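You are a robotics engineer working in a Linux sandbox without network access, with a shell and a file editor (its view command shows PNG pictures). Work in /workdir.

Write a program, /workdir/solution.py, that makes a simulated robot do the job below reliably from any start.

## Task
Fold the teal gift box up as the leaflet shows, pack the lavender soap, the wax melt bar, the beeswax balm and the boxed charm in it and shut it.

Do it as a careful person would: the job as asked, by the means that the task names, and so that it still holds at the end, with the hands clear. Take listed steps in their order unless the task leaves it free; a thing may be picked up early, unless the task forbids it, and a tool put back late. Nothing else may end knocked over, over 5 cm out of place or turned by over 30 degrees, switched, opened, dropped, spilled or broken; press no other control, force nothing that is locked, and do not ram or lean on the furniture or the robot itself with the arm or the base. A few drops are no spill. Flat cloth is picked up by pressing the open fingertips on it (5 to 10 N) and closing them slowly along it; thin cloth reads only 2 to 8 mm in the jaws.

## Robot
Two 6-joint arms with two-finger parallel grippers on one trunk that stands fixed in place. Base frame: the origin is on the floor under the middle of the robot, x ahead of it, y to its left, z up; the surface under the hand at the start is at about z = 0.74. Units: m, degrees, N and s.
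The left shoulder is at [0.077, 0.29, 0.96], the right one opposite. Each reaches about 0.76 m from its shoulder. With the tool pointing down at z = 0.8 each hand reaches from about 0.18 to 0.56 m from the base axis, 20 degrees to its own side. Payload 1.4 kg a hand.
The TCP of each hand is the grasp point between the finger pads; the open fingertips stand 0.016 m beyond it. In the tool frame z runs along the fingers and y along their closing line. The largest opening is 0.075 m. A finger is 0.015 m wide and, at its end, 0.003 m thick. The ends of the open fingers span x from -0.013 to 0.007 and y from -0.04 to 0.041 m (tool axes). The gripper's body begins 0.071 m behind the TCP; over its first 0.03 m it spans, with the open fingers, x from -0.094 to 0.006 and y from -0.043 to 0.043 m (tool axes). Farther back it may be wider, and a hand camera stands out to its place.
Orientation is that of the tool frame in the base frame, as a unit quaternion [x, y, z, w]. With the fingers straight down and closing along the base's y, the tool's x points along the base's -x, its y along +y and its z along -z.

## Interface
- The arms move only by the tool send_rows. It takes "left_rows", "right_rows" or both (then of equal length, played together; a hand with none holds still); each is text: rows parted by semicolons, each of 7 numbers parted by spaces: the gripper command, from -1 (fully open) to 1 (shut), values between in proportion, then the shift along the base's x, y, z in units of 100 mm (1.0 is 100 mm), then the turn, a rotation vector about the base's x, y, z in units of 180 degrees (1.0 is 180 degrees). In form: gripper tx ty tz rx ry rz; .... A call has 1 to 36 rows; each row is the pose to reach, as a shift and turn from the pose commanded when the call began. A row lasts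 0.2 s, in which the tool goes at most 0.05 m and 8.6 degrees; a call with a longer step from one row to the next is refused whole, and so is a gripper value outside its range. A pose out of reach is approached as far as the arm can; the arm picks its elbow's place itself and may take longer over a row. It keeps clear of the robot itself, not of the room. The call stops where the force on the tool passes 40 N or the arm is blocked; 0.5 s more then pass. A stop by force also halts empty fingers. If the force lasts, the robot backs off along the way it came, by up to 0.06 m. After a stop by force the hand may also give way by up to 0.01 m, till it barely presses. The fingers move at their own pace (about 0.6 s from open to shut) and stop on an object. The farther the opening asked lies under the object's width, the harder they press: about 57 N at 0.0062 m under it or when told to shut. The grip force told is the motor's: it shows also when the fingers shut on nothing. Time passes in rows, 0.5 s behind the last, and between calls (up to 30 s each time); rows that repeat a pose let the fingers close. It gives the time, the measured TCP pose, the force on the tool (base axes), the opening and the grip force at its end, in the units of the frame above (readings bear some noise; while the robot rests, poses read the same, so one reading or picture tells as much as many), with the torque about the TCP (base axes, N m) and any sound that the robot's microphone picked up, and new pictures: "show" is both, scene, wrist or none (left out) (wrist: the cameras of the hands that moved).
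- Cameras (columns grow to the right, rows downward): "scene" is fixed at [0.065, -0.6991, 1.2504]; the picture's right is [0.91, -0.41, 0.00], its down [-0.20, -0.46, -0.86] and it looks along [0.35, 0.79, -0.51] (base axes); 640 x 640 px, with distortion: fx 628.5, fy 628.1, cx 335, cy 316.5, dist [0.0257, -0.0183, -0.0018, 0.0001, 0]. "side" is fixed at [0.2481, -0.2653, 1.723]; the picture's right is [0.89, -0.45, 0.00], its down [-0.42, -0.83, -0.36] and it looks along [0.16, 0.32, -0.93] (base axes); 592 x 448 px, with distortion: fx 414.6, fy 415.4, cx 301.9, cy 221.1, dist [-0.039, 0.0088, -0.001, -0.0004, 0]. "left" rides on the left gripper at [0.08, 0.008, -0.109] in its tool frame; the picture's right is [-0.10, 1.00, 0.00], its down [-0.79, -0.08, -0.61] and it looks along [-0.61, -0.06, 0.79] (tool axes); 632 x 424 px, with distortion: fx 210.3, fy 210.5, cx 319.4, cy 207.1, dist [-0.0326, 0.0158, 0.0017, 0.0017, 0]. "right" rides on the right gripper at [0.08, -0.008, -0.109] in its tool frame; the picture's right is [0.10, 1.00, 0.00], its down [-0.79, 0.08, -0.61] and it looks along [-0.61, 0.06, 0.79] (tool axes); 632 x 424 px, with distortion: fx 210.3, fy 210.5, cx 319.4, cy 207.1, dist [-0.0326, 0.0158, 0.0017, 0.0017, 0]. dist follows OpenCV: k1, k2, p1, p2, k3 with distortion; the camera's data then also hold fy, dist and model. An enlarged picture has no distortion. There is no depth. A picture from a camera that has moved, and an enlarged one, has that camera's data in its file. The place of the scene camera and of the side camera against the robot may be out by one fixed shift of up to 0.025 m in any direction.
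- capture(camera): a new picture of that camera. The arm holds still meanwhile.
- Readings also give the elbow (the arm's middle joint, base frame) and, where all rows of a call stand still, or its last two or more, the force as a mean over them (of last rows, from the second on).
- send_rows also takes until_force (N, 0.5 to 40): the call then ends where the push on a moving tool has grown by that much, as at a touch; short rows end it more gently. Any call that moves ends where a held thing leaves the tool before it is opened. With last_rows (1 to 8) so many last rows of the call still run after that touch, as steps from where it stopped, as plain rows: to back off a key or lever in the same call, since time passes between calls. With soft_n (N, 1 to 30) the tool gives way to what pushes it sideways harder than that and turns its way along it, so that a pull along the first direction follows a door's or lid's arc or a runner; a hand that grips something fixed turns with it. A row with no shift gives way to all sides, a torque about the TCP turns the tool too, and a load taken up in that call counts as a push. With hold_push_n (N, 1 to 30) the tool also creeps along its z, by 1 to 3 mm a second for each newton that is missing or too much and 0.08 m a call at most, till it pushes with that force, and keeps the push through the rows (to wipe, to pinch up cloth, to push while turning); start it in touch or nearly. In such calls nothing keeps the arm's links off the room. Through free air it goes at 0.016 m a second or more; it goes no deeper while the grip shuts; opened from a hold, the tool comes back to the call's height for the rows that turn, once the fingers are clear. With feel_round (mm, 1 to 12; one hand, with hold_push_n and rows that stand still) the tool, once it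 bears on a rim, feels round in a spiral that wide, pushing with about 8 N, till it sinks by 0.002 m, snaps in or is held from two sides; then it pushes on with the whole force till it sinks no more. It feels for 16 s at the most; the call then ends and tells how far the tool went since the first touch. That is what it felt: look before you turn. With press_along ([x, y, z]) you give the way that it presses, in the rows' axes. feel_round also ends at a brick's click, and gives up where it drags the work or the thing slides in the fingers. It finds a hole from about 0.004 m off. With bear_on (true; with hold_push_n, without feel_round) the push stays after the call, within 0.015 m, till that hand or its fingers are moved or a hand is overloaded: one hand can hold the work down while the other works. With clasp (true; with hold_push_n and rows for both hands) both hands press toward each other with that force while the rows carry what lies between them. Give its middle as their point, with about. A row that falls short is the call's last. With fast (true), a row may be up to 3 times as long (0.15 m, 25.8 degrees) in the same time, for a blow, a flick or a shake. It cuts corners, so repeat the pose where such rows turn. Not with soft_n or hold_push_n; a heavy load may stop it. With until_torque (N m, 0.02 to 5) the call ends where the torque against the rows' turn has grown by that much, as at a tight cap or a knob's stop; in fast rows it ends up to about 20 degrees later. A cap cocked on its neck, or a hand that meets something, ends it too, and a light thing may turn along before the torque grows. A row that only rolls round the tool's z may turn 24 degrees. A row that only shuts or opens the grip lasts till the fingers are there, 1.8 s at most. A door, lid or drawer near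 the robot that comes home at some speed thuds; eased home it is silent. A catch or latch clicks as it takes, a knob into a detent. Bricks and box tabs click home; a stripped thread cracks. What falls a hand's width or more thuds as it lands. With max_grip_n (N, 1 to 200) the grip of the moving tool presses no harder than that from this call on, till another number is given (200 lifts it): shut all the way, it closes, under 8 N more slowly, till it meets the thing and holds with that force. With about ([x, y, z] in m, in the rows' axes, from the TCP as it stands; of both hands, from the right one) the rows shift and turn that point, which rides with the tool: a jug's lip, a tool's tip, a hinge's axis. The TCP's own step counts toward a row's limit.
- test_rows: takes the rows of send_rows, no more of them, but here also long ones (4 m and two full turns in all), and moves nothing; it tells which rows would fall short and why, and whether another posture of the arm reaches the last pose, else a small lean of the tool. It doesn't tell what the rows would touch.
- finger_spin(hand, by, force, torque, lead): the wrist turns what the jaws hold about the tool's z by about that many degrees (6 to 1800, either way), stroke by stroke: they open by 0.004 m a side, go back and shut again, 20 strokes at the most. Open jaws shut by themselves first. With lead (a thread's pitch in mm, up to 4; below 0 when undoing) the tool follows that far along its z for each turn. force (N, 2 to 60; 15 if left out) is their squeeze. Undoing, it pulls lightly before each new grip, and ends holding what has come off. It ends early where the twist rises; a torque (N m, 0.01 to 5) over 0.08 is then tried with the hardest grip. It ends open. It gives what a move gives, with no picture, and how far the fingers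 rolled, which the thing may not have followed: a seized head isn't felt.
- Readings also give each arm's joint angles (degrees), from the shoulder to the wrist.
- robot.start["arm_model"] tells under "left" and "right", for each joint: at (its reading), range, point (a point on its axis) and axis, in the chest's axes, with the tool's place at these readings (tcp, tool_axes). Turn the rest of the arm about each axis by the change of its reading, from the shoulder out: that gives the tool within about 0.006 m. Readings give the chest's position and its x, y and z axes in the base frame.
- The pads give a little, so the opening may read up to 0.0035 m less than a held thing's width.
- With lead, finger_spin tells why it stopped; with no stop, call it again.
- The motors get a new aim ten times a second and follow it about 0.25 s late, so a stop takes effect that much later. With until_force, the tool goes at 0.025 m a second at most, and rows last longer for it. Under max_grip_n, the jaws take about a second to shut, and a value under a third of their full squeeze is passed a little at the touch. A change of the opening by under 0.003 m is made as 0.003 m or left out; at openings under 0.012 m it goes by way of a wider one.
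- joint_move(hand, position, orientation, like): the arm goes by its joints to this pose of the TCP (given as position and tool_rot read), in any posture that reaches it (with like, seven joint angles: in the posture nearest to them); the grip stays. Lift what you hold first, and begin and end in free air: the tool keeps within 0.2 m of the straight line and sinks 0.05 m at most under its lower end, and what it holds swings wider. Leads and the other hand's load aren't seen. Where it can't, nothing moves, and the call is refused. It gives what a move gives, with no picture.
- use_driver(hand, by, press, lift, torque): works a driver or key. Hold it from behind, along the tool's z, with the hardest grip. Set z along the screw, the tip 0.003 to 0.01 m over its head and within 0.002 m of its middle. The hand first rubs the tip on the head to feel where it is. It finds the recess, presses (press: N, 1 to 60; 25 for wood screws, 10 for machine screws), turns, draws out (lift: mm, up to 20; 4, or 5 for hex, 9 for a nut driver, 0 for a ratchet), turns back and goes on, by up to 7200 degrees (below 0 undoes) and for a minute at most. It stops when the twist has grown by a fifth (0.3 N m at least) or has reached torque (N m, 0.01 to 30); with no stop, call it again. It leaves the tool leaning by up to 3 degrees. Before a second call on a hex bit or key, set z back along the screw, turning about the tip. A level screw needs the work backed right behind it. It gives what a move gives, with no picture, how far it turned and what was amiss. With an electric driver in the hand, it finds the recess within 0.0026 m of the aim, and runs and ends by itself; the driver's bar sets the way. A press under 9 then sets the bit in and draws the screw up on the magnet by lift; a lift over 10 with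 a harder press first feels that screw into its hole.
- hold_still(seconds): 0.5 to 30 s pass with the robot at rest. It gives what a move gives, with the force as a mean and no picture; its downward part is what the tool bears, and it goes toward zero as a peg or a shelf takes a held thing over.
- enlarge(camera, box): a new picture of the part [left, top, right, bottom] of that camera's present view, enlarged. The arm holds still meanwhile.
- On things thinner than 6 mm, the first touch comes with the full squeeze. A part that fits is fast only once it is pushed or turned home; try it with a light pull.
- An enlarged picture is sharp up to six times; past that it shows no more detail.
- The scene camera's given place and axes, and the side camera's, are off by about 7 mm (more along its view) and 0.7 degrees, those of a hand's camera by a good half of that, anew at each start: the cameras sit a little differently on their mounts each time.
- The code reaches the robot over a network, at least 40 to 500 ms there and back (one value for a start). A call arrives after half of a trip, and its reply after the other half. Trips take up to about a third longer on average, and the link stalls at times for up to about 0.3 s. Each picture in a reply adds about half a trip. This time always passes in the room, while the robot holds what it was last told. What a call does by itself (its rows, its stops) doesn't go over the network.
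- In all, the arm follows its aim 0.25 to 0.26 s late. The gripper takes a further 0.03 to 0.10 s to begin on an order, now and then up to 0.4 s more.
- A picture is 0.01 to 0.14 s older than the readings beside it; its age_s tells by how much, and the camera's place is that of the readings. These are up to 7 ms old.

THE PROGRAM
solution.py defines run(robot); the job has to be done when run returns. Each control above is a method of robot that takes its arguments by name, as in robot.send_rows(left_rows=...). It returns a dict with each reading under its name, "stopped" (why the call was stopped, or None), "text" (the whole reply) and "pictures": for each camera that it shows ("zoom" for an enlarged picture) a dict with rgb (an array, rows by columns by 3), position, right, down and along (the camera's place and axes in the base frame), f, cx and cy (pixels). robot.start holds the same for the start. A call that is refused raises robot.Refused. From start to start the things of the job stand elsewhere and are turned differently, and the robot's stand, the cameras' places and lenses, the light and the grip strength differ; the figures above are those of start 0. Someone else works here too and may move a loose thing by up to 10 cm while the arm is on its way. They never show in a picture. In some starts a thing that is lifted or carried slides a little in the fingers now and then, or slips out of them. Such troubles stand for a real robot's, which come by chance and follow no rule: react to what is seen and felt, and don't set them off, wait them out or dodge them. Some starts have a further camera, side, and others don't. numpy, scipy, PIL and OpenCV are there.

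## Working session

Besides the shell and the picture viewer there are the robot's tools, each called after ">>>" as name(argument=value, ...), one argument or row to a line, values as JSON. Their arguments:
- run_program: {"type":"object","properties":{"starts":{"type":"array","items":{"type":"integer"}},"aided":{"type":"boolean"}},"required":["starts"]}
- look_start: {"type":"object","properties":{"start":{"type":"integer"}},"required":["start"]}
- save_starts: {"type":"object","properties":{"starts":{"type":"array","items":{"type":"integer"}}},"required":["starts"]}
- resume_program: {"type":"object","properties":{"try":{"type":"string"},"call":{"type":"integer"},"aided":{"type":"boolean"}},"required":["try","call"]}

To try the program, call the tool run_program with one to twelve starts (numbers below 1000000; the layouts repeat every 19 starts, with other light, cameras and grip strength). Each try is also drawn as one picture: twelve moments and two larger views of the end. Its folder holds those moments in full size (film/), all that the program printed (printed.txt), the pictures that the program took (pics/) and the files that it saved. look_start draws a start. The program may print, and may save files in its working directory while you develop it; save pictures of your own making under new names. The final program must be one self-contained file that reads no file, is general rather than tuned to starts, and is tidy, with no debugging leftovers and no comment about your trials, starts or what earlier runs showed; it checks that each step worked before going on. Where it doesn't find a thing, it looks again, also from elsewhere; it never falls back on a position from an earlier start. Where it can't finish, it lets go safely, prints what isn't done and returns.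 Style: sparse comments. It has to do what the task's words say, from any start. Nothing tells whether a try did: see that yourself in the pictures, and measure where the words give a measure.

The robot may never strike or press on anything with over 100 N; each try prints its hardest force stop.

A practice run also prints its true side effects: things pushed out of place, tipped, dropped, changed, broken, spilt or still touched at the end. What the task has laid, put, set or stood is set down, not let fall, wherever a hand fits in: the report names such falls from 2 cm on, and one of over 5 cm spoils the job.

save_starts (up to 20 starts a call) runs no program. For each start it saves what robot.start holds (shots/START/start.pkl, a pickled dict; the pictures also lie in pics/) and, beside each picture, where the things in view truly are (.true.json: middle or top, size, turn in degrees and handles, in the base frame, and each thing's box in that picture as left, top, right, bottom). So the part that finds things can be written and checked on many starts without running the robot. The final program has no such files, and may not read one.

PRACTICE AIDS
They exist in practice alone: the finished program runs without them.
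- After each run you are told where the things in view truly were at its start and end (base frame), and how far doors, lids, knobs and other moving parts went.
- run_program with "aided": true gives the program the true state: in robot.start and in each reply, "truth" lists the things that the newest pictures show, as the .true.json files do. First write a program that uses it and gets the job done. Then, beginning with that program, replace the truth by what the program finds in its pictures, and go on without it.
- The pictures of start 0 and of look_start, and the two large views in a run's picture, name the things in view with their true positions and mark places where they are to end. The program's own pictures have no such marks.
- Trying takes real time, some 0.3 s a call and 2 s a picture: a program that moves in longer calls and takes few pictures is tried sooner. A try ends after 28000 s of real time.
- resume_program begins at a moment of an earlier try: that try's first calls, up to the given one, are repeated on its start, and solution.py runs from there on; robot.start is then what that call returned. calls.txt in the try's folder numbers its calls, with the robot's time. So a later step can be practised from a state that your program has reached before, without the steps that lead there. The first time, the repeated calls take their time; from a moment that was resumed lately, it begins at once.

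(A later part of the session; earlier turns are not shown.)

```bash
cd /workdir; ls; ls dev; ls runs | tail -5; cat dev/p1_geom.py dev/p2_arm.py dev/model0.py
```

```text
dev
pics
runs
shots
solution.py
start0
a1.py
a2.py
a3.py
a4.py
a5.py
a6.py
base0.py
bx.sh
cal.pkl
e1.py
e2.py
e3.py
e4.py
e5.py
e6.py
e7.py
e8.py
e9.py
geo0.py
geo1.py
kin0.py
model0.py
mont.py
p1_geom.py
p2_arm.py
r1.py
r2.py
x_cal.py
x_fold.py
x_rig.py
021_start6
022_start6
023_start6
024_start6
025_start6
import cv2
import numpy as np
from scipy.spatial.transform import Rotation

SIDES = ('left', 'right')
SIGN = {'left': 1, 'right': -1}
TABLE = 0.74
CARD = 0.0028
MM = 0.001


def turn(vector):
    return cv2.Rodrigues(np.asarray(vector, float))[0]


def turn_vector(R):
    return Rotation.from_matrix(R).as_rotvec()


def frame(p=(0, 0, 0), R=None):
    T = np.eye(4)
    T[:3, 3] = p
    if R is not None:
        T[:3, :3] = R
    return T


def rx(deg):
    return turn([np.radians(deg), 0, 0])


def ry(deg):
    return turn([0, np.radians(deg), 0])


def rz(deg):
    return turn([0, 0, np.radians(deg)])


def about(point, R):
    return frame(point - R @ point, R)


def carry(T, points):
    return np.asarray(points, float) @ T[:3, :3].T + T[:3, 3]


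def invert(T):
    return frame(-T[:3, :3].T @ T[:3, 3], T[:3, :3].T)


def gap(A, B):
    """The shift and turn, in base axes, that lead from pose A to pose B."""
    return np.r_[B[:3, 3] - A[:3, 3], turn_vector(B[:3, :3] @ A[:3, :3].T)]


def nudged(T, step):
    return frame(T[:3, 3] + step[:3], turn(step[3:]) @ T[:3, :3])


def squared(R):
    u, _, vt = np.linalg.svd(R)
    return u @ vt


def unit(v):
    v = np.asarray(v, float)
    return v / (np.linalg.norm(v, axis=-1, keepdims=True) + 1e-12)


def wrap(angle, period=360):
    return (angle + period / 2) % period - period / 2


DOWN = np.diag([-1.0, 1.0, -1.0])


class Arm:
    """Kinematics of one arm, with the error between its readings and its true pose."""
    FRICTION = np.radians([0.3, 1.15, 0.75, 0.6, 0.6, 0.6])
    FLEX = np.radians([0.0, 0.12, 0.25, 1.0, 1.5, 0.0])
    STIFFNESS = np.array([80.0, 80.0, 80.0, 10.0, 10.0, 10.0])
    JOINTS = [0, 1, 3, 4, 5, 6]

    def __init__(self, side, start):
        model = start['arm_model'][side]
        chest = np.round(start['chest position'], 3)
        self.side = side
        self.at = np.radians(model['at'])[self.JOINTS]
        self.limits = np.radians(model['range'])[self.JOINTS]
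        self.points = np.array(model['point'])[self.JOINTS] + chest
        self.axes = unit(np.array(model['axis'])[self.JOINTS])
        self.home = frame(np.array(model['tcp']) + chest, squared(np.array(model['tool_axes']).T))
        self.offset = np.zeros(6)
        self.flex = self.FLEX.copy()
        self.local = np.zeros(6)
        self.grip = -1.0
        self.read(start)
        self.order = self.q.copy()
        self.sent = self.fk(self.q)
        pic = start['pictures'][side]
        axes = squared(np.stack([pic['right'], pic['down'], pic['along']], 1))
        self.mount = frame([0.0804, 0.0077 * SIGN[side], -0.1098], self.home[:3, :3].T @ axes)

    def chain(self, q):
        R, t = np.eye(3), np.zeros(3)
        points, axes = np.empty((6, 3)), np.empty((6, 3))
        for j, (p, a) in enumerate(zip(self.points, self.axes)):
            points[j], axes[j] = R @ p + t, R @ a
            R = R @ turn(a * (q[j] - self.at[j]))
            t = points[j] - R @ p
        return frame(t, R) @ self.home, points, axes

    def fk(self, q):
        return self.chain(q)[0]

    def jacobian(self, q):
        T, points, axes = self.chain(q)
        return T, np.vstack([np.cross(axes, T[:3, 3] - points).T, axes.T])

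    def ik(self, target, q):
        q = q.copy()
        for _ in range(40):
            T, J = self.jacobian(q)
            error = gap(T, target)
            if np.abs(error).max() < 2e-5:
                return q
            step = np.linalg.solve(J.T @ J + 1e-5 * np.eye(6), J.T @ error)
            q += step * min(1.0, 0.4 / np.abs(step).max())
        return None

    def weight(self, q):
        T, p, axes = self.chain(q)
        masses = np.array([0, 1.24, 0.85, 0.46, 0.35, 0.6])
        centres = np.array([p[0], (p[1] + p[2]) / 2, (p[2] + p[3]) / 2, (p[3] + p[4]) / 2, p[5],
                            carry(T, [-0.04, 0, -0.095])])
        moment = np.cumsum((masses[:, None] * centres)[::-1], 0)[::-1]
        moment -= np.cumsum(masses[::-1])[::-1, None] * p
        return (axes * np.cross(moment, [0, 0, -9.81])).sum(1)

    def slack(self, q):
        return self.offset + self.local + self.flex * self.weight(q)

    def read(self, reply):
        q = np.radians(reply[self.side + '_joint angles'])[self.JOINTS]
        T, J = self.jacobian(q)
        J = J[:3]
        self.q = q + J.T @ np.linalg.solve(J @ J.T + 0.04 * np.eye(3), reply[self.side + '_position'] - T[:3, 3])
        self.opening = reply[self.side + '_opening']
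        self.force = np.array(reply[self.side + '_wrist_force'])

    def pose(self):
        return self.fk(self.q + self.slack(self.q))

    def solve(self, target, seed):
        """The joint readings at which the tool truly is at the target, or None."""
        q = self.ik(target, seed + self.slack(seed))
        if q is None:
            return None
        q = q - self.slack(q - self.slack(q))
        return q if self.margin(q) > 0 else None

    def margin(self, q):
        return np.degrees(min((q - self.limits[:, 0]).min(), (self.limits[:, 1] - q).min())) - 2

import numpy as np, cv2
from scipy.spatial.transform import Rotation as Rot
TABLE=0.74; THICK=0.0028
def _m(p): return [(-u,v) for u,v in p[::-1]]
def _sym(p): return p+_m(p)
_side=[(91.5,-74.5),(137.3,-74.5),(137.3,74.5),(91.5,74.5)]
_fe=[(95.5,-133),(125.5,-133),(135.5,-112.5),(135.5,-73.2),(95.5,-73.2)]
_be=[(95.5,73.2),(135.5,73.2),(135.5,107),(125.5,127),(95.5,127)]
_wing=[(87,130),(94,131),(101,135.5),(108.5,143),(117,155.5),(125,171),(125,247),(87,260.5)]
# name: parent, pivot, axis, outline (counter-clockwise, mm)
PANELS={
 'base':(None,(0,0),(0,0),_sym([(91.5,-76.5),(91.5,76.5)])),
 'sideR':('base',(91.5,0),(0,-1),_side),'sideL':('base',(-91.5,0),(0,1),_m(_side)),
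 'fearR':('sideR',(0,-73.2),(-1,0),_fe),'fearL':('sideL',(0,-73.2),(-1,0),_m(_fe)),
 'bearR':('sideR',(0,73.2),(1,0),_be),'bearL':('sideL',(0,73.2),(1,0),_m(_be)),
 'front':('base',(0,-76.5),(-1,0),_sym([(93.5,-123),(93.5,-76.5)])),
 'top':('front',(0,-121.6),(-1,0),_sym([(89.5,-128.5),(89.5,-121.6)])),
 'inner':('top',(0,-128.5),(-1,0),_sym([(33,-173),(34.5,-176),(66.5,-176),(68,-173),(86.7,-173),(89,-128.5)])),
 'back':('base',(0,76.5),(1,0),_sym([(92.5,76.5),(92.5,123.5)])),
 'lid':('back',(0,121.5),(1,0),_sym([(88.3,121.5),(88.3,268)])),
 'wingR':('lid',(87,0),(0,-1),_wing),'wingL':('lid',(-87,0),(0,1),_m(_wing)),
 'flap':('lid',(0,264.5),(1,0),_sym([(83.5,264.5),(71,305)])),
}
SLOTS=[[(32,-72.7),(32,-68),(69,-68),(69,-72.7)]]; SLOTS.append(_m(SLOTS[0]))
def project(cam,P):
    d=(P-cam['p'])@cam['R']; z=np.maximum(d[...,2],1e-3); x=d[...,0]/z; y=d[...,1]/z
    k1,k2,p1,p2=cam['dist'][:4]; r2=np.minimum(x*x+y*y,6); s=1+k1*r2+k2*r2*r2
    return np.stack([cam['cx']+cam['fx']*(x*s+2*p1*x*y+p2*(r2+2*x*x)),cam['cy']+cam['fy']*(y*s+p1*(r2+2*y*y)+2*p2*x*y)],-1)
def camera(pic):
    R=np.stack([pic['right'],pic['down'],pic['along']],1); u,_,vt=np.linalg.svd(R)
    return dict(p=np.array(pic['position'],float),R=u@vt,fx=pic['f'],fy=pic.get('fy',pic['f']),cx=pic['cx'],cy=pic['cy'],dist=np.array(pic.get('dist',[0]*5),float))
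def flat_edges(step=5):
    polys=[np.array(p[3],float) for p in PANELS.values()]
    pts=[];nr=[]
    for k,poly in enumerate(polys+[np.array(s,float) for s in SLOTS]):
        for a,b in zip(poly,np.roll(poly,-1,0)):
            L=np.linalg.norm(b-a)
            if L<4: continue
            n=max(1,int(L/step)); t=(b-a)/L; nn=np.array([t[1],-t[0]])
            for s in (np.arange(n)+.5)/n:
                q=a+(b-a)*s
                if k>=len(polys) or not any(cv2.pointPolygonTest(p.astype('f4'),tuple(q+nn*d),False)>=0 for p in polys for d in (1,4.5)):
                    pts.append(q);nr.append(nn)
    return np.array(pts)/1000,np.array(nr)
EP,EN=flat_edges()
def fit_cam(cam,rgb,box,show=None):
    c,a=box; B=Rot.from_rotvec([0,0,a]).as_matrix()
    f=rgb.astype('f4'); T=(f[...,1]-f[...,0])/(f[...,1]+f[...,0]+10); V=f.max(-1)
    cam=dict(cam); N=np.c_[EN,np.zeros(len(EN))]@B.T
    P0=np.c_[EP,np.zeros(len(EP))]@B.T+[*c,TABLE]
    H,W=T.shape
    for rng in (40,30,20,12,8,5,4,3,3):
        P=P0.copy(); P[:,2]+=THICK*(((cam['p']-P)*N).sum(1)<0)
        q=project(cam,P); tg=project(cam,P+np.cross([0,0,1],N)*1e-3)-q; n=np.c_[tg[:,1],-tg[:,0]]; n/=np.linalg.norm(n,axis=1)[:,None]+1e-9
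        n*=np.sign(((project(cam,P+N*1e-3)-q)*n).sum(1))[:,None]
        s=np.arange(-rng-2,rng+2.01,.5); X=(q[:,None]+s[None,:,None]*n[:,None]).astype('f4')
        t=cv2.remap(T,X[...,0],X[...,1],cv2.INTER_LINEAR,borderValue=np.nan); v=cv2.remap(V,X[...,0],X[...,1],cv2.INTER_LINEAR)
        ins=t[:,:-8];out=t[:,8:]; cross=(t[:,3:-5]>0.08)&(t[:,4:-4]<=0.08)&(ins>0.15)&(out<-0.03)&(v[:,8:]>70)
        d=np.where(cross,np.abs(s[4:-4]),1e9); j=d.argmin(1); i=np.arange(len(j)); ok=(d[i,j]<1e8)&(((P-cam['p'])@cam['R'])[:,2]>0.03)
        t0=t[i,j+3];t1=t[i,j+4]; off=s[j+3]+.5*(t0-0.08)/(t0-t1+1e-9)
        P=P[ok];n=n[ok];tgt=q[ok]+off[ok,None]*n
        def mv(x): return dict(cam,p=cam['p']+x[:3],R=Rot.from_rotvec(x[3:]).as_matrix()@cam['R'])
        res=lambda x:((project(mv(x),P)-tgt)*n).sum(1)
        x=np.zeros(6)
        for it in range(4):
            r=res(x); J=np.stack([(res(x+e*1e-5)-r)/1e-5 for e in np.eye(6)],1); w=1/(1+(r/(rng/4))**2)
            x-=np.linalg.solve(J.T@(J*w[:,None])+np.diag([1e4]*3+[4e2]*3)*rng/10,J.T@(w*r))
        cam=mv(x); r=res(np.zeros(6))
    if show is not None:
        im=cv2.resize(rgb,None,fx=2,fy=2)
        for p in project(cam,P0+[0,0,THICK/2]): cv2.circle(im,tuple(int(z) for z in np.clip(p*2+.5,-1e4,1e4)),1,(255,0,0),-1)
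        for p in tgt: cv2.circle(im,tuple(int(z) for z in p*2+.5),1,(255,255,0),-1)
        show.append(im)
    return cam,len(r),np.median(np.abs(r))
```

```bash
cd /workdir; cat dev/x_rig.py dev/x_cal.py dev/x_fold.py dev/e9.py dev/bx.sh
```

```text
import pickle, sys
np.set_printoptions(suppress=True, linewidth=200, precision=4)
class Fail(Exception): pass
def tip_point(opening, finger):
    return np.array([0.0, finger*(opening/2+0.0015), 0.016])
def grip_for(opening): return float(np.clip(1-2*opening/0.075,-1,1))

class Rig:
    def __init__(s, robot):
        s.robot=robot; s.calls=0; s.log=[]
        s.arms={h:Arm(h,robot.start) for h in SIDES}
        s.goal={h:s.arms[h].q.copy() for h in SIDES}
        s.lean={h:np.zeros(6) for h in SIDES}
        s.views={h:[] for h in SIDES}
        s.fixed={c:{k:v for k,v in p.items() if k!='rgb'}|{'shape':p['rgb'].shape} for c,p in robot.start['pictures'].items() if c not in SIDES}
        s.truth={}
    def call(s,name,**kw):
        r=getattr(s.robot,name)(**kw); s.calls+=1
        if 'left_position' in r:
            for a in s.arms.values(): a.read(r)
            s.time=r['time']
        if r.get('pictures'):
            for t in r.get('truth',[]): s.truth[t['name'].replace('teal gift box ','')]=t|{'call':s.calls}
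        s.log.append(dict(name=name,r=r,q={h:a.q.copy() for h,a in s.arms.items()},order={h:a.order.copy() for h,a in s.arms.items()}))
        extra=[k+': '+str(v) for k,v in r.items() if not (k in('stopped','text','time','pictures','truth') or k.startswith(('left_','right_','chest')) or 'joints allow' in k or k=='taken' or 'of its own' in k)]
        if r['stopped'] or extra: print('!',s.calls,r['stopped'],extra)
        return r
    def checkpoint(s,name):
        pickle.dump(s.__dict__|dict(robot=None,log=[],arms={h:a.__dict__ for h,a in s.arms.items()}),open(name+'.pkl','wb'))
        print('checkpoint',name,'call',s.calls)
    @classmethod
    def resume(c,robot,path):
        s=c.__new__(c); s.__dict__.update(pickle.load(open(path,'rb'))); s.robot=robot
        for h,d in list(s.arms.items()): s.arms[h]=Arm.__new__(Arm); s.arms[h].__dict__.update(d)
        return s
    def save(s): pickle.dump(s.log,open('log.pkl','wb'))
    def send(s,orders,grips,**kw):
        prev={h:s.arms[h].order for h in orders}; o2={h:[] for h in orders}; g2={h:[] for h in orders}
        for i in range(len(next(iter(orders.values())))):
            d=[gap(s.arms[h].fk(prev[h]),s.arms[h].fk(orders[h][i])) for h in orders]
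            k=1+int(max(max(np.linalg.norm(x[:3])/0.047,np.degrees(np.linalg.norm(x[3:]))/8.2) for x in d))
            for h in orders:
                o2[h]+=[prev[h]+(orders[h][i]-prev[h])*j/k for j in range(1,k+1)]; g2[h]+=[grips[h][i]]*k; prev[h]=orders[h][i]
        orders,grips=o2,g2
        n=len(next(iter(orders.values())))
        for a in range(0,n,36):
            args=dict(kw); last={}
            for h,qs in orders.items():
                arm=s.arms[h]; rows=[]
                for q,g in zip(qs[a:a+36],grips[h][a:a+36]):
                    T=arm.fk(q); d=gap(arm.sent,T)
                    rows.append(' '.join('%.5f'%x for x in [g,*(d[:3]*10),*(d[3:]/np.pi)]))
                args[h+'_rows']=';'.join(rows); last[h]=(q,T,g)
            for h,(q,T,g) in last.items(): s.arms[h].order=q; s.arms[h].sent=T; s.arms[h].grip=g
            r=s.call('send_rows',**args)
            if r['stopped']: raise Fail(r['stopped'])
    def move(s,step=0.03,deg=6,hold=2,**paths):
        """paths: hand -> list of (T, opening[, force])"""
        n=len(next(iter(paths.values())))
        prev={h:s.arms[h].fk(s.goal[h]+s.arms[h].slack(s.goal[h])) for h in paths}
        orders={h:[] for h in paths}; grips={h:[] for h in paths}
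        force={h:getattr(s.arms[h],'push',np.zeros(3)) for h in paths}; gp={h:s.arms[h].grip for h in paths}
        for i in range(n):
            d={h:gap(prev[h],paths[h][i][0]) for h in paths}
            k=int(np.ceil(max(max(np.linalg.norm(x[:3])/step,np.degrees(np.linalg.norm(x[3:]))/deg,1e-3) for x in d.values())))
            k=max([k]+[int(np.linalg.norm(np.array(paths[h][i][2] if len(paths[h][i])>2 else [0,0,0])-force[h])/3) for h in paths])
            for h in paths:
                arm=s.arms[h]; w=paths[h][i]; F=np.array(w[2] if len(w)>2 else [0,0,0],float); g=grip_for(w[1])
                for j in range(1,k+1):
                    q=arm.solve(nudged(prev[h],d[h]*j/k),s.goal[h])
                    if q is None: raise Fail(f'{h} out of reach {w[0][:3,3]} from {np.degrees(s.goal[h])}')
                    s.lean[h]=np.clip(s.lean[h]+(q-s.goal[h])/np.radians(0.15),-1,1); s.goal[h]=q
                    f=force[h]+(F-force[h])*j/k
                    orders[h].append(q+s.lean[h]*arm.FRICTION+arm.jacobian(q)[1][:3].T@f/arm.STIFFNESS); grips[h].append(gp[h]+(g-gp[h])*j/k)
                prev[h]=w[0]; force[h]=F; arm.push=F; gp[h]=g
        for h in paths: orders[h]+=[orders[h][-1]]*hold; grips[h]+=[grips[h][-1]]*hold
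        s.send(orders,grips)
    def settle(s,*hands,tol=0.0008,n=5):
        for _ in range(n):
            orders={}
            for h in hands:
                arm=s.arms[h]; e=gap(arm.fk(arm.q),arm.fk(s.goal[h]))
                if np.linalg.norm(e[:3])>tol or np.linalg.norm(e[3:])>0.02:
                    dq=s.goal[h]-arm.q; sg=np.clip(dq/np.radians(0.12),-1,1)
                    stuck=arm.order-arm.q
                    o=np.where(np.abs(sg)<1,arm.order+0.5*dq,s.goal[h]+sg*np.maximum(arm.FRICTION*0.8,np.minimum(stuck*sg,arm.FRICTION*1.8)))
                    orders[h]=[o]*3; s.lean[h]=np.clip((o-s.goal[h])/arm.FRICTION,-1,1)
            if not orders: break
            s.send(orders,{h:[s.arms[h].grip]*3 for h in orders})
    def say(s,h,tag='',B=None):
        a=s.arms[h]; e=gap(a.fk(s.goal[h]),a.fk(a.q))
        if B is not None: e=np.r_[B[:3,:3].T@e[:3],B[:3,:3].T@e[3:]]
        print(s.calls,tag,h[0],'err',(e[:3]*1000).round(1),np.degrees(e[3:]).round(1),'F',a.force,'op',a.opening)
    def zoom(s,cam,centre,size):
        pic=s.fixed[cam]
        d=np.array(centre)-pic['position']; z=d@pic['along']
        u=pic['cx']+pic['f']*(d@pic['right'])/z; v=pic['cy']+pic['f']*(d@pic['down'])/z
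        H,W=pic['shape'][:2]; a=min(pic['f']*size/z/2,W/2); b=a*H/W
        u=np.clip(u,a,W-a); v=np.clip(v,b,H-b)
        return s.call('enlarge',camera=cam,box=[int(u-a),int(v-b),int(u+a),int(v+b)])
    def angles(s,tag='',cams=('side',)):
        c0=s.calls
        for c in cams: s.call('capture',camera=c)
        b=s.truth['teal gift box']
        print(s.calls,tag,b['centre'],b['yaw'],b['tilt'],{''.join(w[0] for w in k.split())+k[-1]:t['now'] for k,t in s.truth.items() if 'now' in t and t['call']>c0 and abs(t['now'])>0.6})

def apex(pic, mount, opening, fingers):
    cam=camera(pic); cam.update(p=mount[:3,3],R=mount[:3,:3]); V=cv2.GaussianBlur(pic['rgb'].max(-1).astype('f4'),(0,0),0.8); out=[]
    for f in fingers:
        P=np.array([0.0055,f*(opening/2+0.003),0.016]); q=project(cam,P); up=unit(q-project(cam,P-[0,0,0.002]))
        up=unit(project(cam,P+[0.002,0,0])-q)
        r=int(cam['fx']*0.075); x,y=q.astype(int); x0,y0=max(x-r,0),max(y-r,0); sub=V[y0:y+int(1.5*r),x0:x+r]
        lo,hi=np.percentile(sub[-r//3:],5),np.median(sub[:r//3]); m=(sub<(lo+hi)/2+0.05*(hi-lo)).astype('u1')
        n,lab,st,_=cv2.connectedComponentsWithStats(m); k=1+np.argmax(st[1:,4]); ys,xs=np.nonzero(lab==k)
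        pts=np.c_[xs+x0,ys+y0].astype(float); hgt=pts@up; top=pts[hgt>hgt.max()-cam['fx']*0.004].mean(0); top+=up*(hgt.max()+0.3-top@up)
        out.append((P,top,cam))
    return out
def fit_mount(found, mount):
    d=np.zeros(3)
    res=lambda d:np.concatenate([(project(dict(c,p=c['p']+d),P)-q)/c['fx']*0.15 for P,q,c in found])
    for _ in range(4):
        r=res(d); J=np.stack([(res(d+e*1e-5)-r)/1e-5 for e in np.eye(3)],1); d-=np.linalg.lstsq(J,r,rcond=None)[0]
    print('mount',(d*1000).round(1),(res(d)*1000).round(1))
    return frame(mount[:3,3]+d,mount[:3,:3])
def look(g,h,box):
    arm=g.arms[h]; pic=g.call('capture',camera=h)['pictures'][h]; cam=camera(pic); T=arm.pose()@arm.mount; cam.update(p=T[:3,3],R=T[:3,:3])
    c,n,m=fit_cam(cam,pic['rgb'],box); true=frame(c['p'],c['R'])@invert(arm.mount); e=gap(arm.pose(),true)
    print('look',h,n,round(m,2),(e[:3]*1000).round(1),np.degrees(e[3:]).round(1))
    g.views[h].append((arm.q.copy(),true)); arm.local=np.zeros(6)
    W=np.array([1,1,1,.25,.25,.25])/0.001
    A=[];Y=[]
    for q,T in g.views[h]:
        tau=arm.weight(q); qq=q+arm.slack(q); F,J=arm.jacobian(qq)
        A.append(np.hstack([J,J*tau])*W[:,None]); Y.append(gap(F,T)*W)
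    pr=np.r_[[0.06]*6,np.radians([0.01,0.08,0.2,0.7,0.7,0.01])]; x0=np.r_[arm.offset,arm.flex-arm.FLEX]
    A=np.vstack(A+[np.diag(1/pr)]); Y=np.concatenate(Y+[-x0/pr]); x=np.linalg.lstsq(A,Y,rcond=None)[0]
    arm.offset=arm.offset+x[:6]; arm.flex=arm.flex+x[6:]
    return true
def setup(robot):
    g=Rig(robot); t=[t for t in robot.start['truth'] if t['name']=='teal gift box'][0]
    g.box=(np.array(t['centre'][:2]),np.radians(t['yaw'])); g.B=B=frame([*t['centre'][:2],TABLE],rz(t['yaw']+90))
    g.move(**{h:[(frame([0.33,0.22*SIGN[h],0.93],DOWN),0.075)] for h in SIDES})
    for h in SIDES:
        sg=SIGN[h]; arm=g.arms[h]
        for k,(p,R) in enumerate([([0,0.06*sg,0.12],DOWN),([0,0.12*sg,0.06],rx(-45*sg)@DOWN),([0,0.02*sg,0.06],DOWN)]):
            g.move(hold=5,**{h:[(B@frame(p,R),0.075)]})
            if k==0:
                f=apex(g.call('enlarge',camera=h,box=[225,145,415,272])['pictures']['zoom'],arm.mount,arm.opening,(-1,1))
                arm.mount=fit_mount(f,arm.mount)
            look(g,h,g.box)
        g.move(**{h:[(B@frame([0,0.16*sg,0.12],rx(-25*sg)@DOWN),0.075)]})
    g.checkpoint('cal')
    return g
def at(g,p,R,opening=0.0,finger=0,F=(0,0,0)):
    return (g.B@frame(np.array(p)*MM-R@tip_point(opening,finger),R),opening,g.B[:3,:3]@np.array(F,float))
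def tip_now(g,h,finger):
    a=g.arms[h]; return (carry(invert(g.B)@a.pose(),tip_point(a.opening,finger))*1000).round(1)
def angs(g,cam,*names):
    g.call('capture',camera=cam); b=g.truth['teal gift box']
    return {k:g.truth[k]['now'] for k in names if g.truth[k]['call']==g.calls},b['centre'],b['yaw'],b['tilt']
def sweep(g,h,c,axis,p0,angles,R,opening=0.0,finger=0,f=0.0,fmax=10,radial=0.0,extra=(0,0,0),tol=1.5,verbose=True,watch=None,step=0.006):
    c=np.array(c,float); axis=unit(axis); p0=np.array(p0,float); c=c+axis*((p0-c)@axis); r0=p0-c; arm=g.arms[h]
    rot=lambda a:turn(axis*np.radians(a))
    def where():
        d=tip_now(g,h,finger)-c; return np.degrees(np.arctan2(np.cross(r0,d)@axis,r0@d)),np.linalg.norm(d-axis*(d@axis))
    now=angles[0]; last=angles[0]
    for k,a in enumerate(list(angles[1:])+[angles[-1]]*4):
        pts=[]
        for x in np.linspace(last,a,2+int(abs(a-last)/8))[1:]:
            m=now+(x-last); n=unit(rot(m)@r0); t=np.cross(axis,n)
            pts.append(at(g,c+rot(x)@r0,R(x) if callable(R) else R,opening,finger,f*t-radial*n+extra))
        g.move(step=step,hold=0,**{h:pts}); last=a
        m,r=where(); now=a+wrap(m-a); lag=np.radians(a-now)*np.linalg.norm(r0)
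        if verbose: print(g.calls,'  cmd',round(a,1),'is',round(now,1),'r',round(r,1),'f',round(f,1),tip_now(g,h,finger),(g.B[:3,:3].T@arm.force).round(1),angs(g,h,*watch) if watch else '')
        if k>=len(angles)-2 and lag<tol: break
        J=arm.jacobian(arm.q)[1][:3]; t=g.B[:3,:3]@np.cross(axis,unit(rot(now)@r0)); C=t@J@np.diag(1/arm.STIFFNESS)@J.T@t*1000
        f=float(np.clip(f+0.7*lag/C,0,fmax))
    return now,f

Z=np.array([0,0,1.0])
def tipp(g,R,opening,finger):
    d=(R.T@-Z); d=unit([d[0],0,max(d[2],0.2)])
    return np.array([0.0005+0.003*np.clip(d[0]/0.14,-1,1),finger*(opening/2+0.0005),0.0135])+0.0025*d
def at(g,p,R,opening=0.0,finger=0,F=(0,0,0)):
    return (g.B@frame(np.array(p)*MM-R@tipp(g,R,opening,finger),R),opening,g.B[:3,:3]@np.array(F,float))
def tip_now(g,h,finger):
    a=g.arms[h]; T=invert(g.B)@a.pose(); return (carry(T,tipp(g,T[:3,:3],a.opening,finger))*1000).round(1)
def arc(g,c,axis,p0,steps,R,opening=0.0,finger=0,extra=(0,0,0)):
    c=np.array(c,float); axis=unit(axis); p0=np.array(p0,float); c=c+axis*((p0-c)@axis); r0=p0-c; out=[]
    for a,f,radial in steps:
        r=turn(axis*np.radians(a))@r0; n=unit(r)
        out.append(at(g,c+r,R(a) if callable(R) else R,opening(a) if callable(opening) else opening,finger,f*np.cross(axis,n)-radial*n+extra))
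    return out
def other(h): return 'left' if h=='right' else 'right'
def refresh(g):
    b=g.truth['teal gift box']; g.B=frame([*b['centre'][:2],TABLE],rz(b['yaw']+90))
def hand(n,sg,t,p):
    z=-np.sin(np.radians(t))*n-np.cos(np.radians(t))*Z; y=sg*(np.cos(np.radians(t))*n-np.sin(np.radians(t))*Z)
    return np.stack([np.cross(y,z),y,z],1)@ry(-p)
SEED=np.radians([20,50,60,50,90,20])
def margin(g,h,poses):
    arm=g.arms[h]; q=SEED.copy(); m=99
    for w in poses:
        q=arm.solve(w[0],q)
        if q is None: return -1
        m=min(m,arm.margin(q))
    return m
def roll_for(g,h,n):
    x=g.B[:3,:3]@hand(n,1,0,0)[:,0]; return 1 if x@[-1,0.5*SIGN[h],0]>0 else -1
def pitch_for(g,h,make,low=5):
    for p in range(low,51,5):
        if margin(g,h,make(p))>6: return p
    raise Fail('no pitch')
def pin(g,o,p,n,force=28,t=25,also=None):
    n=np.array(n,float); sg=roll_for(g,o,n); pt=pitch_for(g,o,lambda k:[at(g,[*p,z],hand(n,sg,t,k)) for z in (3,70)]); R=hand(n,sg,t,pt)
    g.move(hold=0,**{o:[at(g,[*p,70],R),at(g,[*p,12],R)]}|(also or {}))
    g.move(step=0.008,hold=0,**{o:[at(g,[*p,3],R),at(g,[*p,3],R,F=(0,0,-force))]}); g.pinned=R; print(g.calls,'pin',o,pt,tip_now(g,o,0))
def unpin(g,o,z=70):
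    p=tip_now(g,o,0); g.move(step=0.02,hold=0,**{o:[at(g,[*p[:2],3],g.pinned),at(g,[*p[:2],z],g.pinned)]})
def pry(g,h,c,n,L,name,top=28,N=16,T=8,low=5):
    c=np.array([*c,1.4]); n=np.array(n,float); sg=roll_for(g,h,n); op=0.05; axis=np.cross(n,Z); flat=c*[1,1,0]
    pt=pitch_for(g,h,lambda k:[at(g,flat+n*r+Z*z,hand(n,sg,t,k),op,sg) for r,z,t in((L+10,0,12),(L+10,60,12),(L,0,30),(-25,30,30),(0,45,30))],low)
    P=lambda r,z,F=(0,0,0),t=12:at(g,flat+n*r+Z*z,hand(n,sg,t,pt),op,sg,F)
    g.move(hold=0,**{h:[P(L+11,60),P(L+9,10)]}); g.settle(h,n=2)
    g.move(step=0.005,hold=0,**{h:[P(L+5,0),P(L+5,0,-2*Z),P(L,0,-3*n-2*Z),P(L,0,-N*n-2*Z)]})
    p0=tip_now(g,h,sg); print(g.calls,'edge',pt,p0)
    k=top/28; f=T/8
    g.move(step=0.02,hold=0,**{h:arc(g,p0-n*L,axis,p0,[(a*k,b*f,r*N/16) for a,b,r in[(2,2,16),(5,4,16),(9,6,16),(14,7.5,16),(19,8,15),(24,8,14),(28,8,13)]],hand(n,sg,12,pt),op,sg)})
    p=tip_now(g,h,sg); print(g.calls,'lifted',p)
    g.move(step=0.015,hold=0,**{h:[P((p-c)@n+5,p[2]-2),P(L+12,p[2]*0.6),P(L+12,6,t=30)]}); print('free',angs(g,h,name))
    return c,n,sg,pt,axis
def side(g,h,c,n,L,name,top,**kw):
    c,n,sg,pt,axis=pry(g,h,c,n,L,name,**kw); a0=g.truth[name]['now']; op=0.05; r=L-7; R=hand(n,sg,30,pt)
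    if a0<2: raise Fail('flat')
    a=np.radians(a0); edge=c+L*(n*np.cos(a)+Z*np.sin(a)); p0=c+r*n-2*Z
    g.move(step=0.02,hold=0,**{h:[at(g,edge+5*n+Z*(max(1,edge[2]-10)-edge[2]),R,op,sg),at(g,edge-6*n+Z*(max(1,edge[2]-10)-edge[2]),R,op,sg,-3*n)]+arc(g,c,axis,p0,[(a,5*39/r,3) for a in np.arange(a0+5,101,10)],R,op,sg)}); print(tip_now(g,h,sg))
    sweep(g,h,c,axis,p0,[100,(100+top)/2,top],R,op,sg,f=5*39/r,fmax=12,radial=1,step=0.02)
    g.call('hold_still',seconds=4); print(angs(g,h,name))
    g.move(step=0.02,hold=0,**{h:arc(g,c,axis,p0,[(top-20,2,0)]+[(a,0,0) for a in np.arange(top-40,59,-20)],R,op,sg)+[at(g,c+35*n+45*Z,R,op,sg),at(g,c+40*n+75*Z,R,op,sg)]}); print('free',angs(g,h,name))
    if g.truth[name]['now']<60: raise Fail('low')
def ear(g,h,s,e):
    sn='left' if s>0 else 'right'; name=f"{sn} {'back' if e>0 else 'front'} ear"; n=np.array([0,s,0.]); c=np.array([e*73.2,s*92.5,0]); axis=-e*s*Z; sg=roll_for(g,h,n)
    def tip(a): return c+turn(axis*np.radians(a))@[e*np.interp(a,[20,70],[44 if e>0 else 49,36]),0,0]+Z*np.interp(a,[25,75],[13,28])
    if e>0: R=lambda a,pt:hand(n,sg,np.interp(a,[25,110],[33,0]),pt)
    else:
        m=np.array([-1.,0,0]); sg=roll_for(g,h,m); R=lambda a,pt:hand(m,sg,pt+5,np.interp(a,[25,110],[38,0]))
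    def W(a,f,pt,up=0): return at(g,tip(a)+up*Z,R(a,pt),F=f*np.cross(axis,turn(axis*np.radians(a))@[e,0,0]))
    pt=pitch_for(g,h,lambda k:[W(-28,0,k,50)]+[W(a,0,k) for a in (-28,40,90,140)]+[W(60,0,k,45)])
    g.move(hold=0,**{h:[W(-28,0,pt,50),W(-28,0,pt)]})
    g.move(step=0.01,deg=4,hold=0,**{h:[W(-10,0,pt),W(5,1.5,pt),W(20,2.5,pt),W(35,2.5,pt),W(50,2.5,pt)]}); print(g.calls,pt,tip_now(g,h,0),angs(g,h,name,sn+' side'))
    if g.truth[name]['now']<40: raise Fail('jam')
    g.move(step=0.015,deg=4,hold=0,**{h:[W(a,2.5,pt) for a in (65,80,95)]})
    sweep(g,h,c+28*Z,axis,c+[e*36,0,28],[95,118],R(120,pt),f=2,fmax=6,step=0.02)
    g.call('hold_still',seconds=4); print(angs(g,h,name,sn+' side'))
    g.move(step=0.02,hold=0,**{h:[W(a,0,pt) for a in (100,80,55)]+[W(55,0,pt,45)]}); print('free',angs(g,h,name,sn+' side'))

def run(robot):
    g=Rig.resume(robot,'/workdir/runs/022_start6/sides.pkl'); g.pinned=rx(25)@DOWN
    try:
        ear(g,'left',1,1); ear(g,'left',1,-1); unpin(g,'right')
        g.move(right=[at(g,[0,-120,80],rx(20)@ry(-10)@DOWN)],hold=0); pin(g,'left',(0,20),(0,1,0),20)
        ear(g,'right',-1,1); ear(g,'right',-1,-1); unpin(g,'left'); g.checkpoint('ears')
        pin(g,'left',(40,35),(0,1,0),28); g.checkpoint('pin')
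        c,n,sg,pt,axis=pry(g,'right',(-76.5,-10),(-1,0,0),96.5,'front wall',top=30,N=10,T=4.5,low=15); g.checkpoint('pried')
        print(angs(g,'right','front wall','wall top','inner wall'))
    finally: g.save()
cd /workdir; cat dev/p1_geom.py dev/p2_arm.py dev/model0.py dev/x_rig.py dev/x_cal.py dev/x_fold.py dev/$1.py > solution.py; python3 -c "import ast;ast.parse(open('solution.py').read())"
```

```bash
cd /workdir; ls runs/025_start6 runs/025_start6/pics runs/025_start6/film; cat runs/025_start6/printed.txt | tail -40; ls start0/pics; ls runs/024_start6
```

```text
runs/025_start6:
calls.txt
film
film.png
log.pkl
pics
printed.txt
solution.py

runs/025_start6/film:
00_88s.png
01_88s.png
02_95s.png
03_95s.png
04_95s.png
05_101s.png
06_101s.png
07_108s.png
08_108s.png
09_108s.png
10_108s.png
11_108s.png

runs/025_start6/pics:
071_left.json
071_left.png
074_left.json
074_left.png
080_left.json
080_left.png
082_left.json
082_left.png
55 5 [90.1 55.9 13.9] ({'left back ear': 87.7, 'left side': 83.6}, [0.387, -0.015, 0.741], -100.0, 0)
58   cmd 118 is 137.0 r 40.8 f 2 [43.4 64.7 20.7] [ 6.3 -2.8 -0.5] 
({'left back ear': 148.2, 'left side': 75.8}, [0.387, -0.015, 0.741], -100.0, 0)
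free ({'left back ear': 85.9, 'left side': 73.6}, [0.387, -0.015, 0.741], -100.0, 0)
! 63 stopped in row 18 (right hand): the force on the tool passed its limit at 40 N (the readings are from after the stop); the commanded pose is now the measured one ['stops so far: 1, the hardest at 40 N', 'stopped in row 18 (right hand): the force on the tool passed its limit at 40 N (the readings are from after the stop); the commanded pose is now the measured one']
Traceback (most recent call last):
  File "solution.py", line 500, in run
    ear(g,'left',1,1); ear(g,'left',1,-1); unpin(g,'right')
                       ~~~^^^^^^^^^^^^^^^
  File "solution.py", line 489, in ear
    g.move(hold=0,**{h:[W(-28,0,pt,50),W(-28,0,pt)]})
    ~~~~~~^^^^^^^^^^^^^^^^^^^^^^^^^^^^^^^^^^^^^^^^^^^
  File "solution.py", line 317, in move
    s.send(orders,grips)
    ~~~~~~^^^^^^^^^^^^^^
  File "solution.py", line 296, in send
    if r['stopped']: raise Fail(r['stopped'])
                     ^^^^^^^^^^^^^^^^^^^^^^^^
<run_path>.Fail: stopped in row 18 (right hand): the force on the tool passed its limit at 40 N (the readings are from after the stop); the commanded pose is now the measured one
000_left.json
000_left.png
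000_right.json
000_right.png
000_scene.json
000_scene.png
000_side.json
000_side.png
calls.txt
film
film.png
log.pkl
pics
printed.txt
solution.py
```

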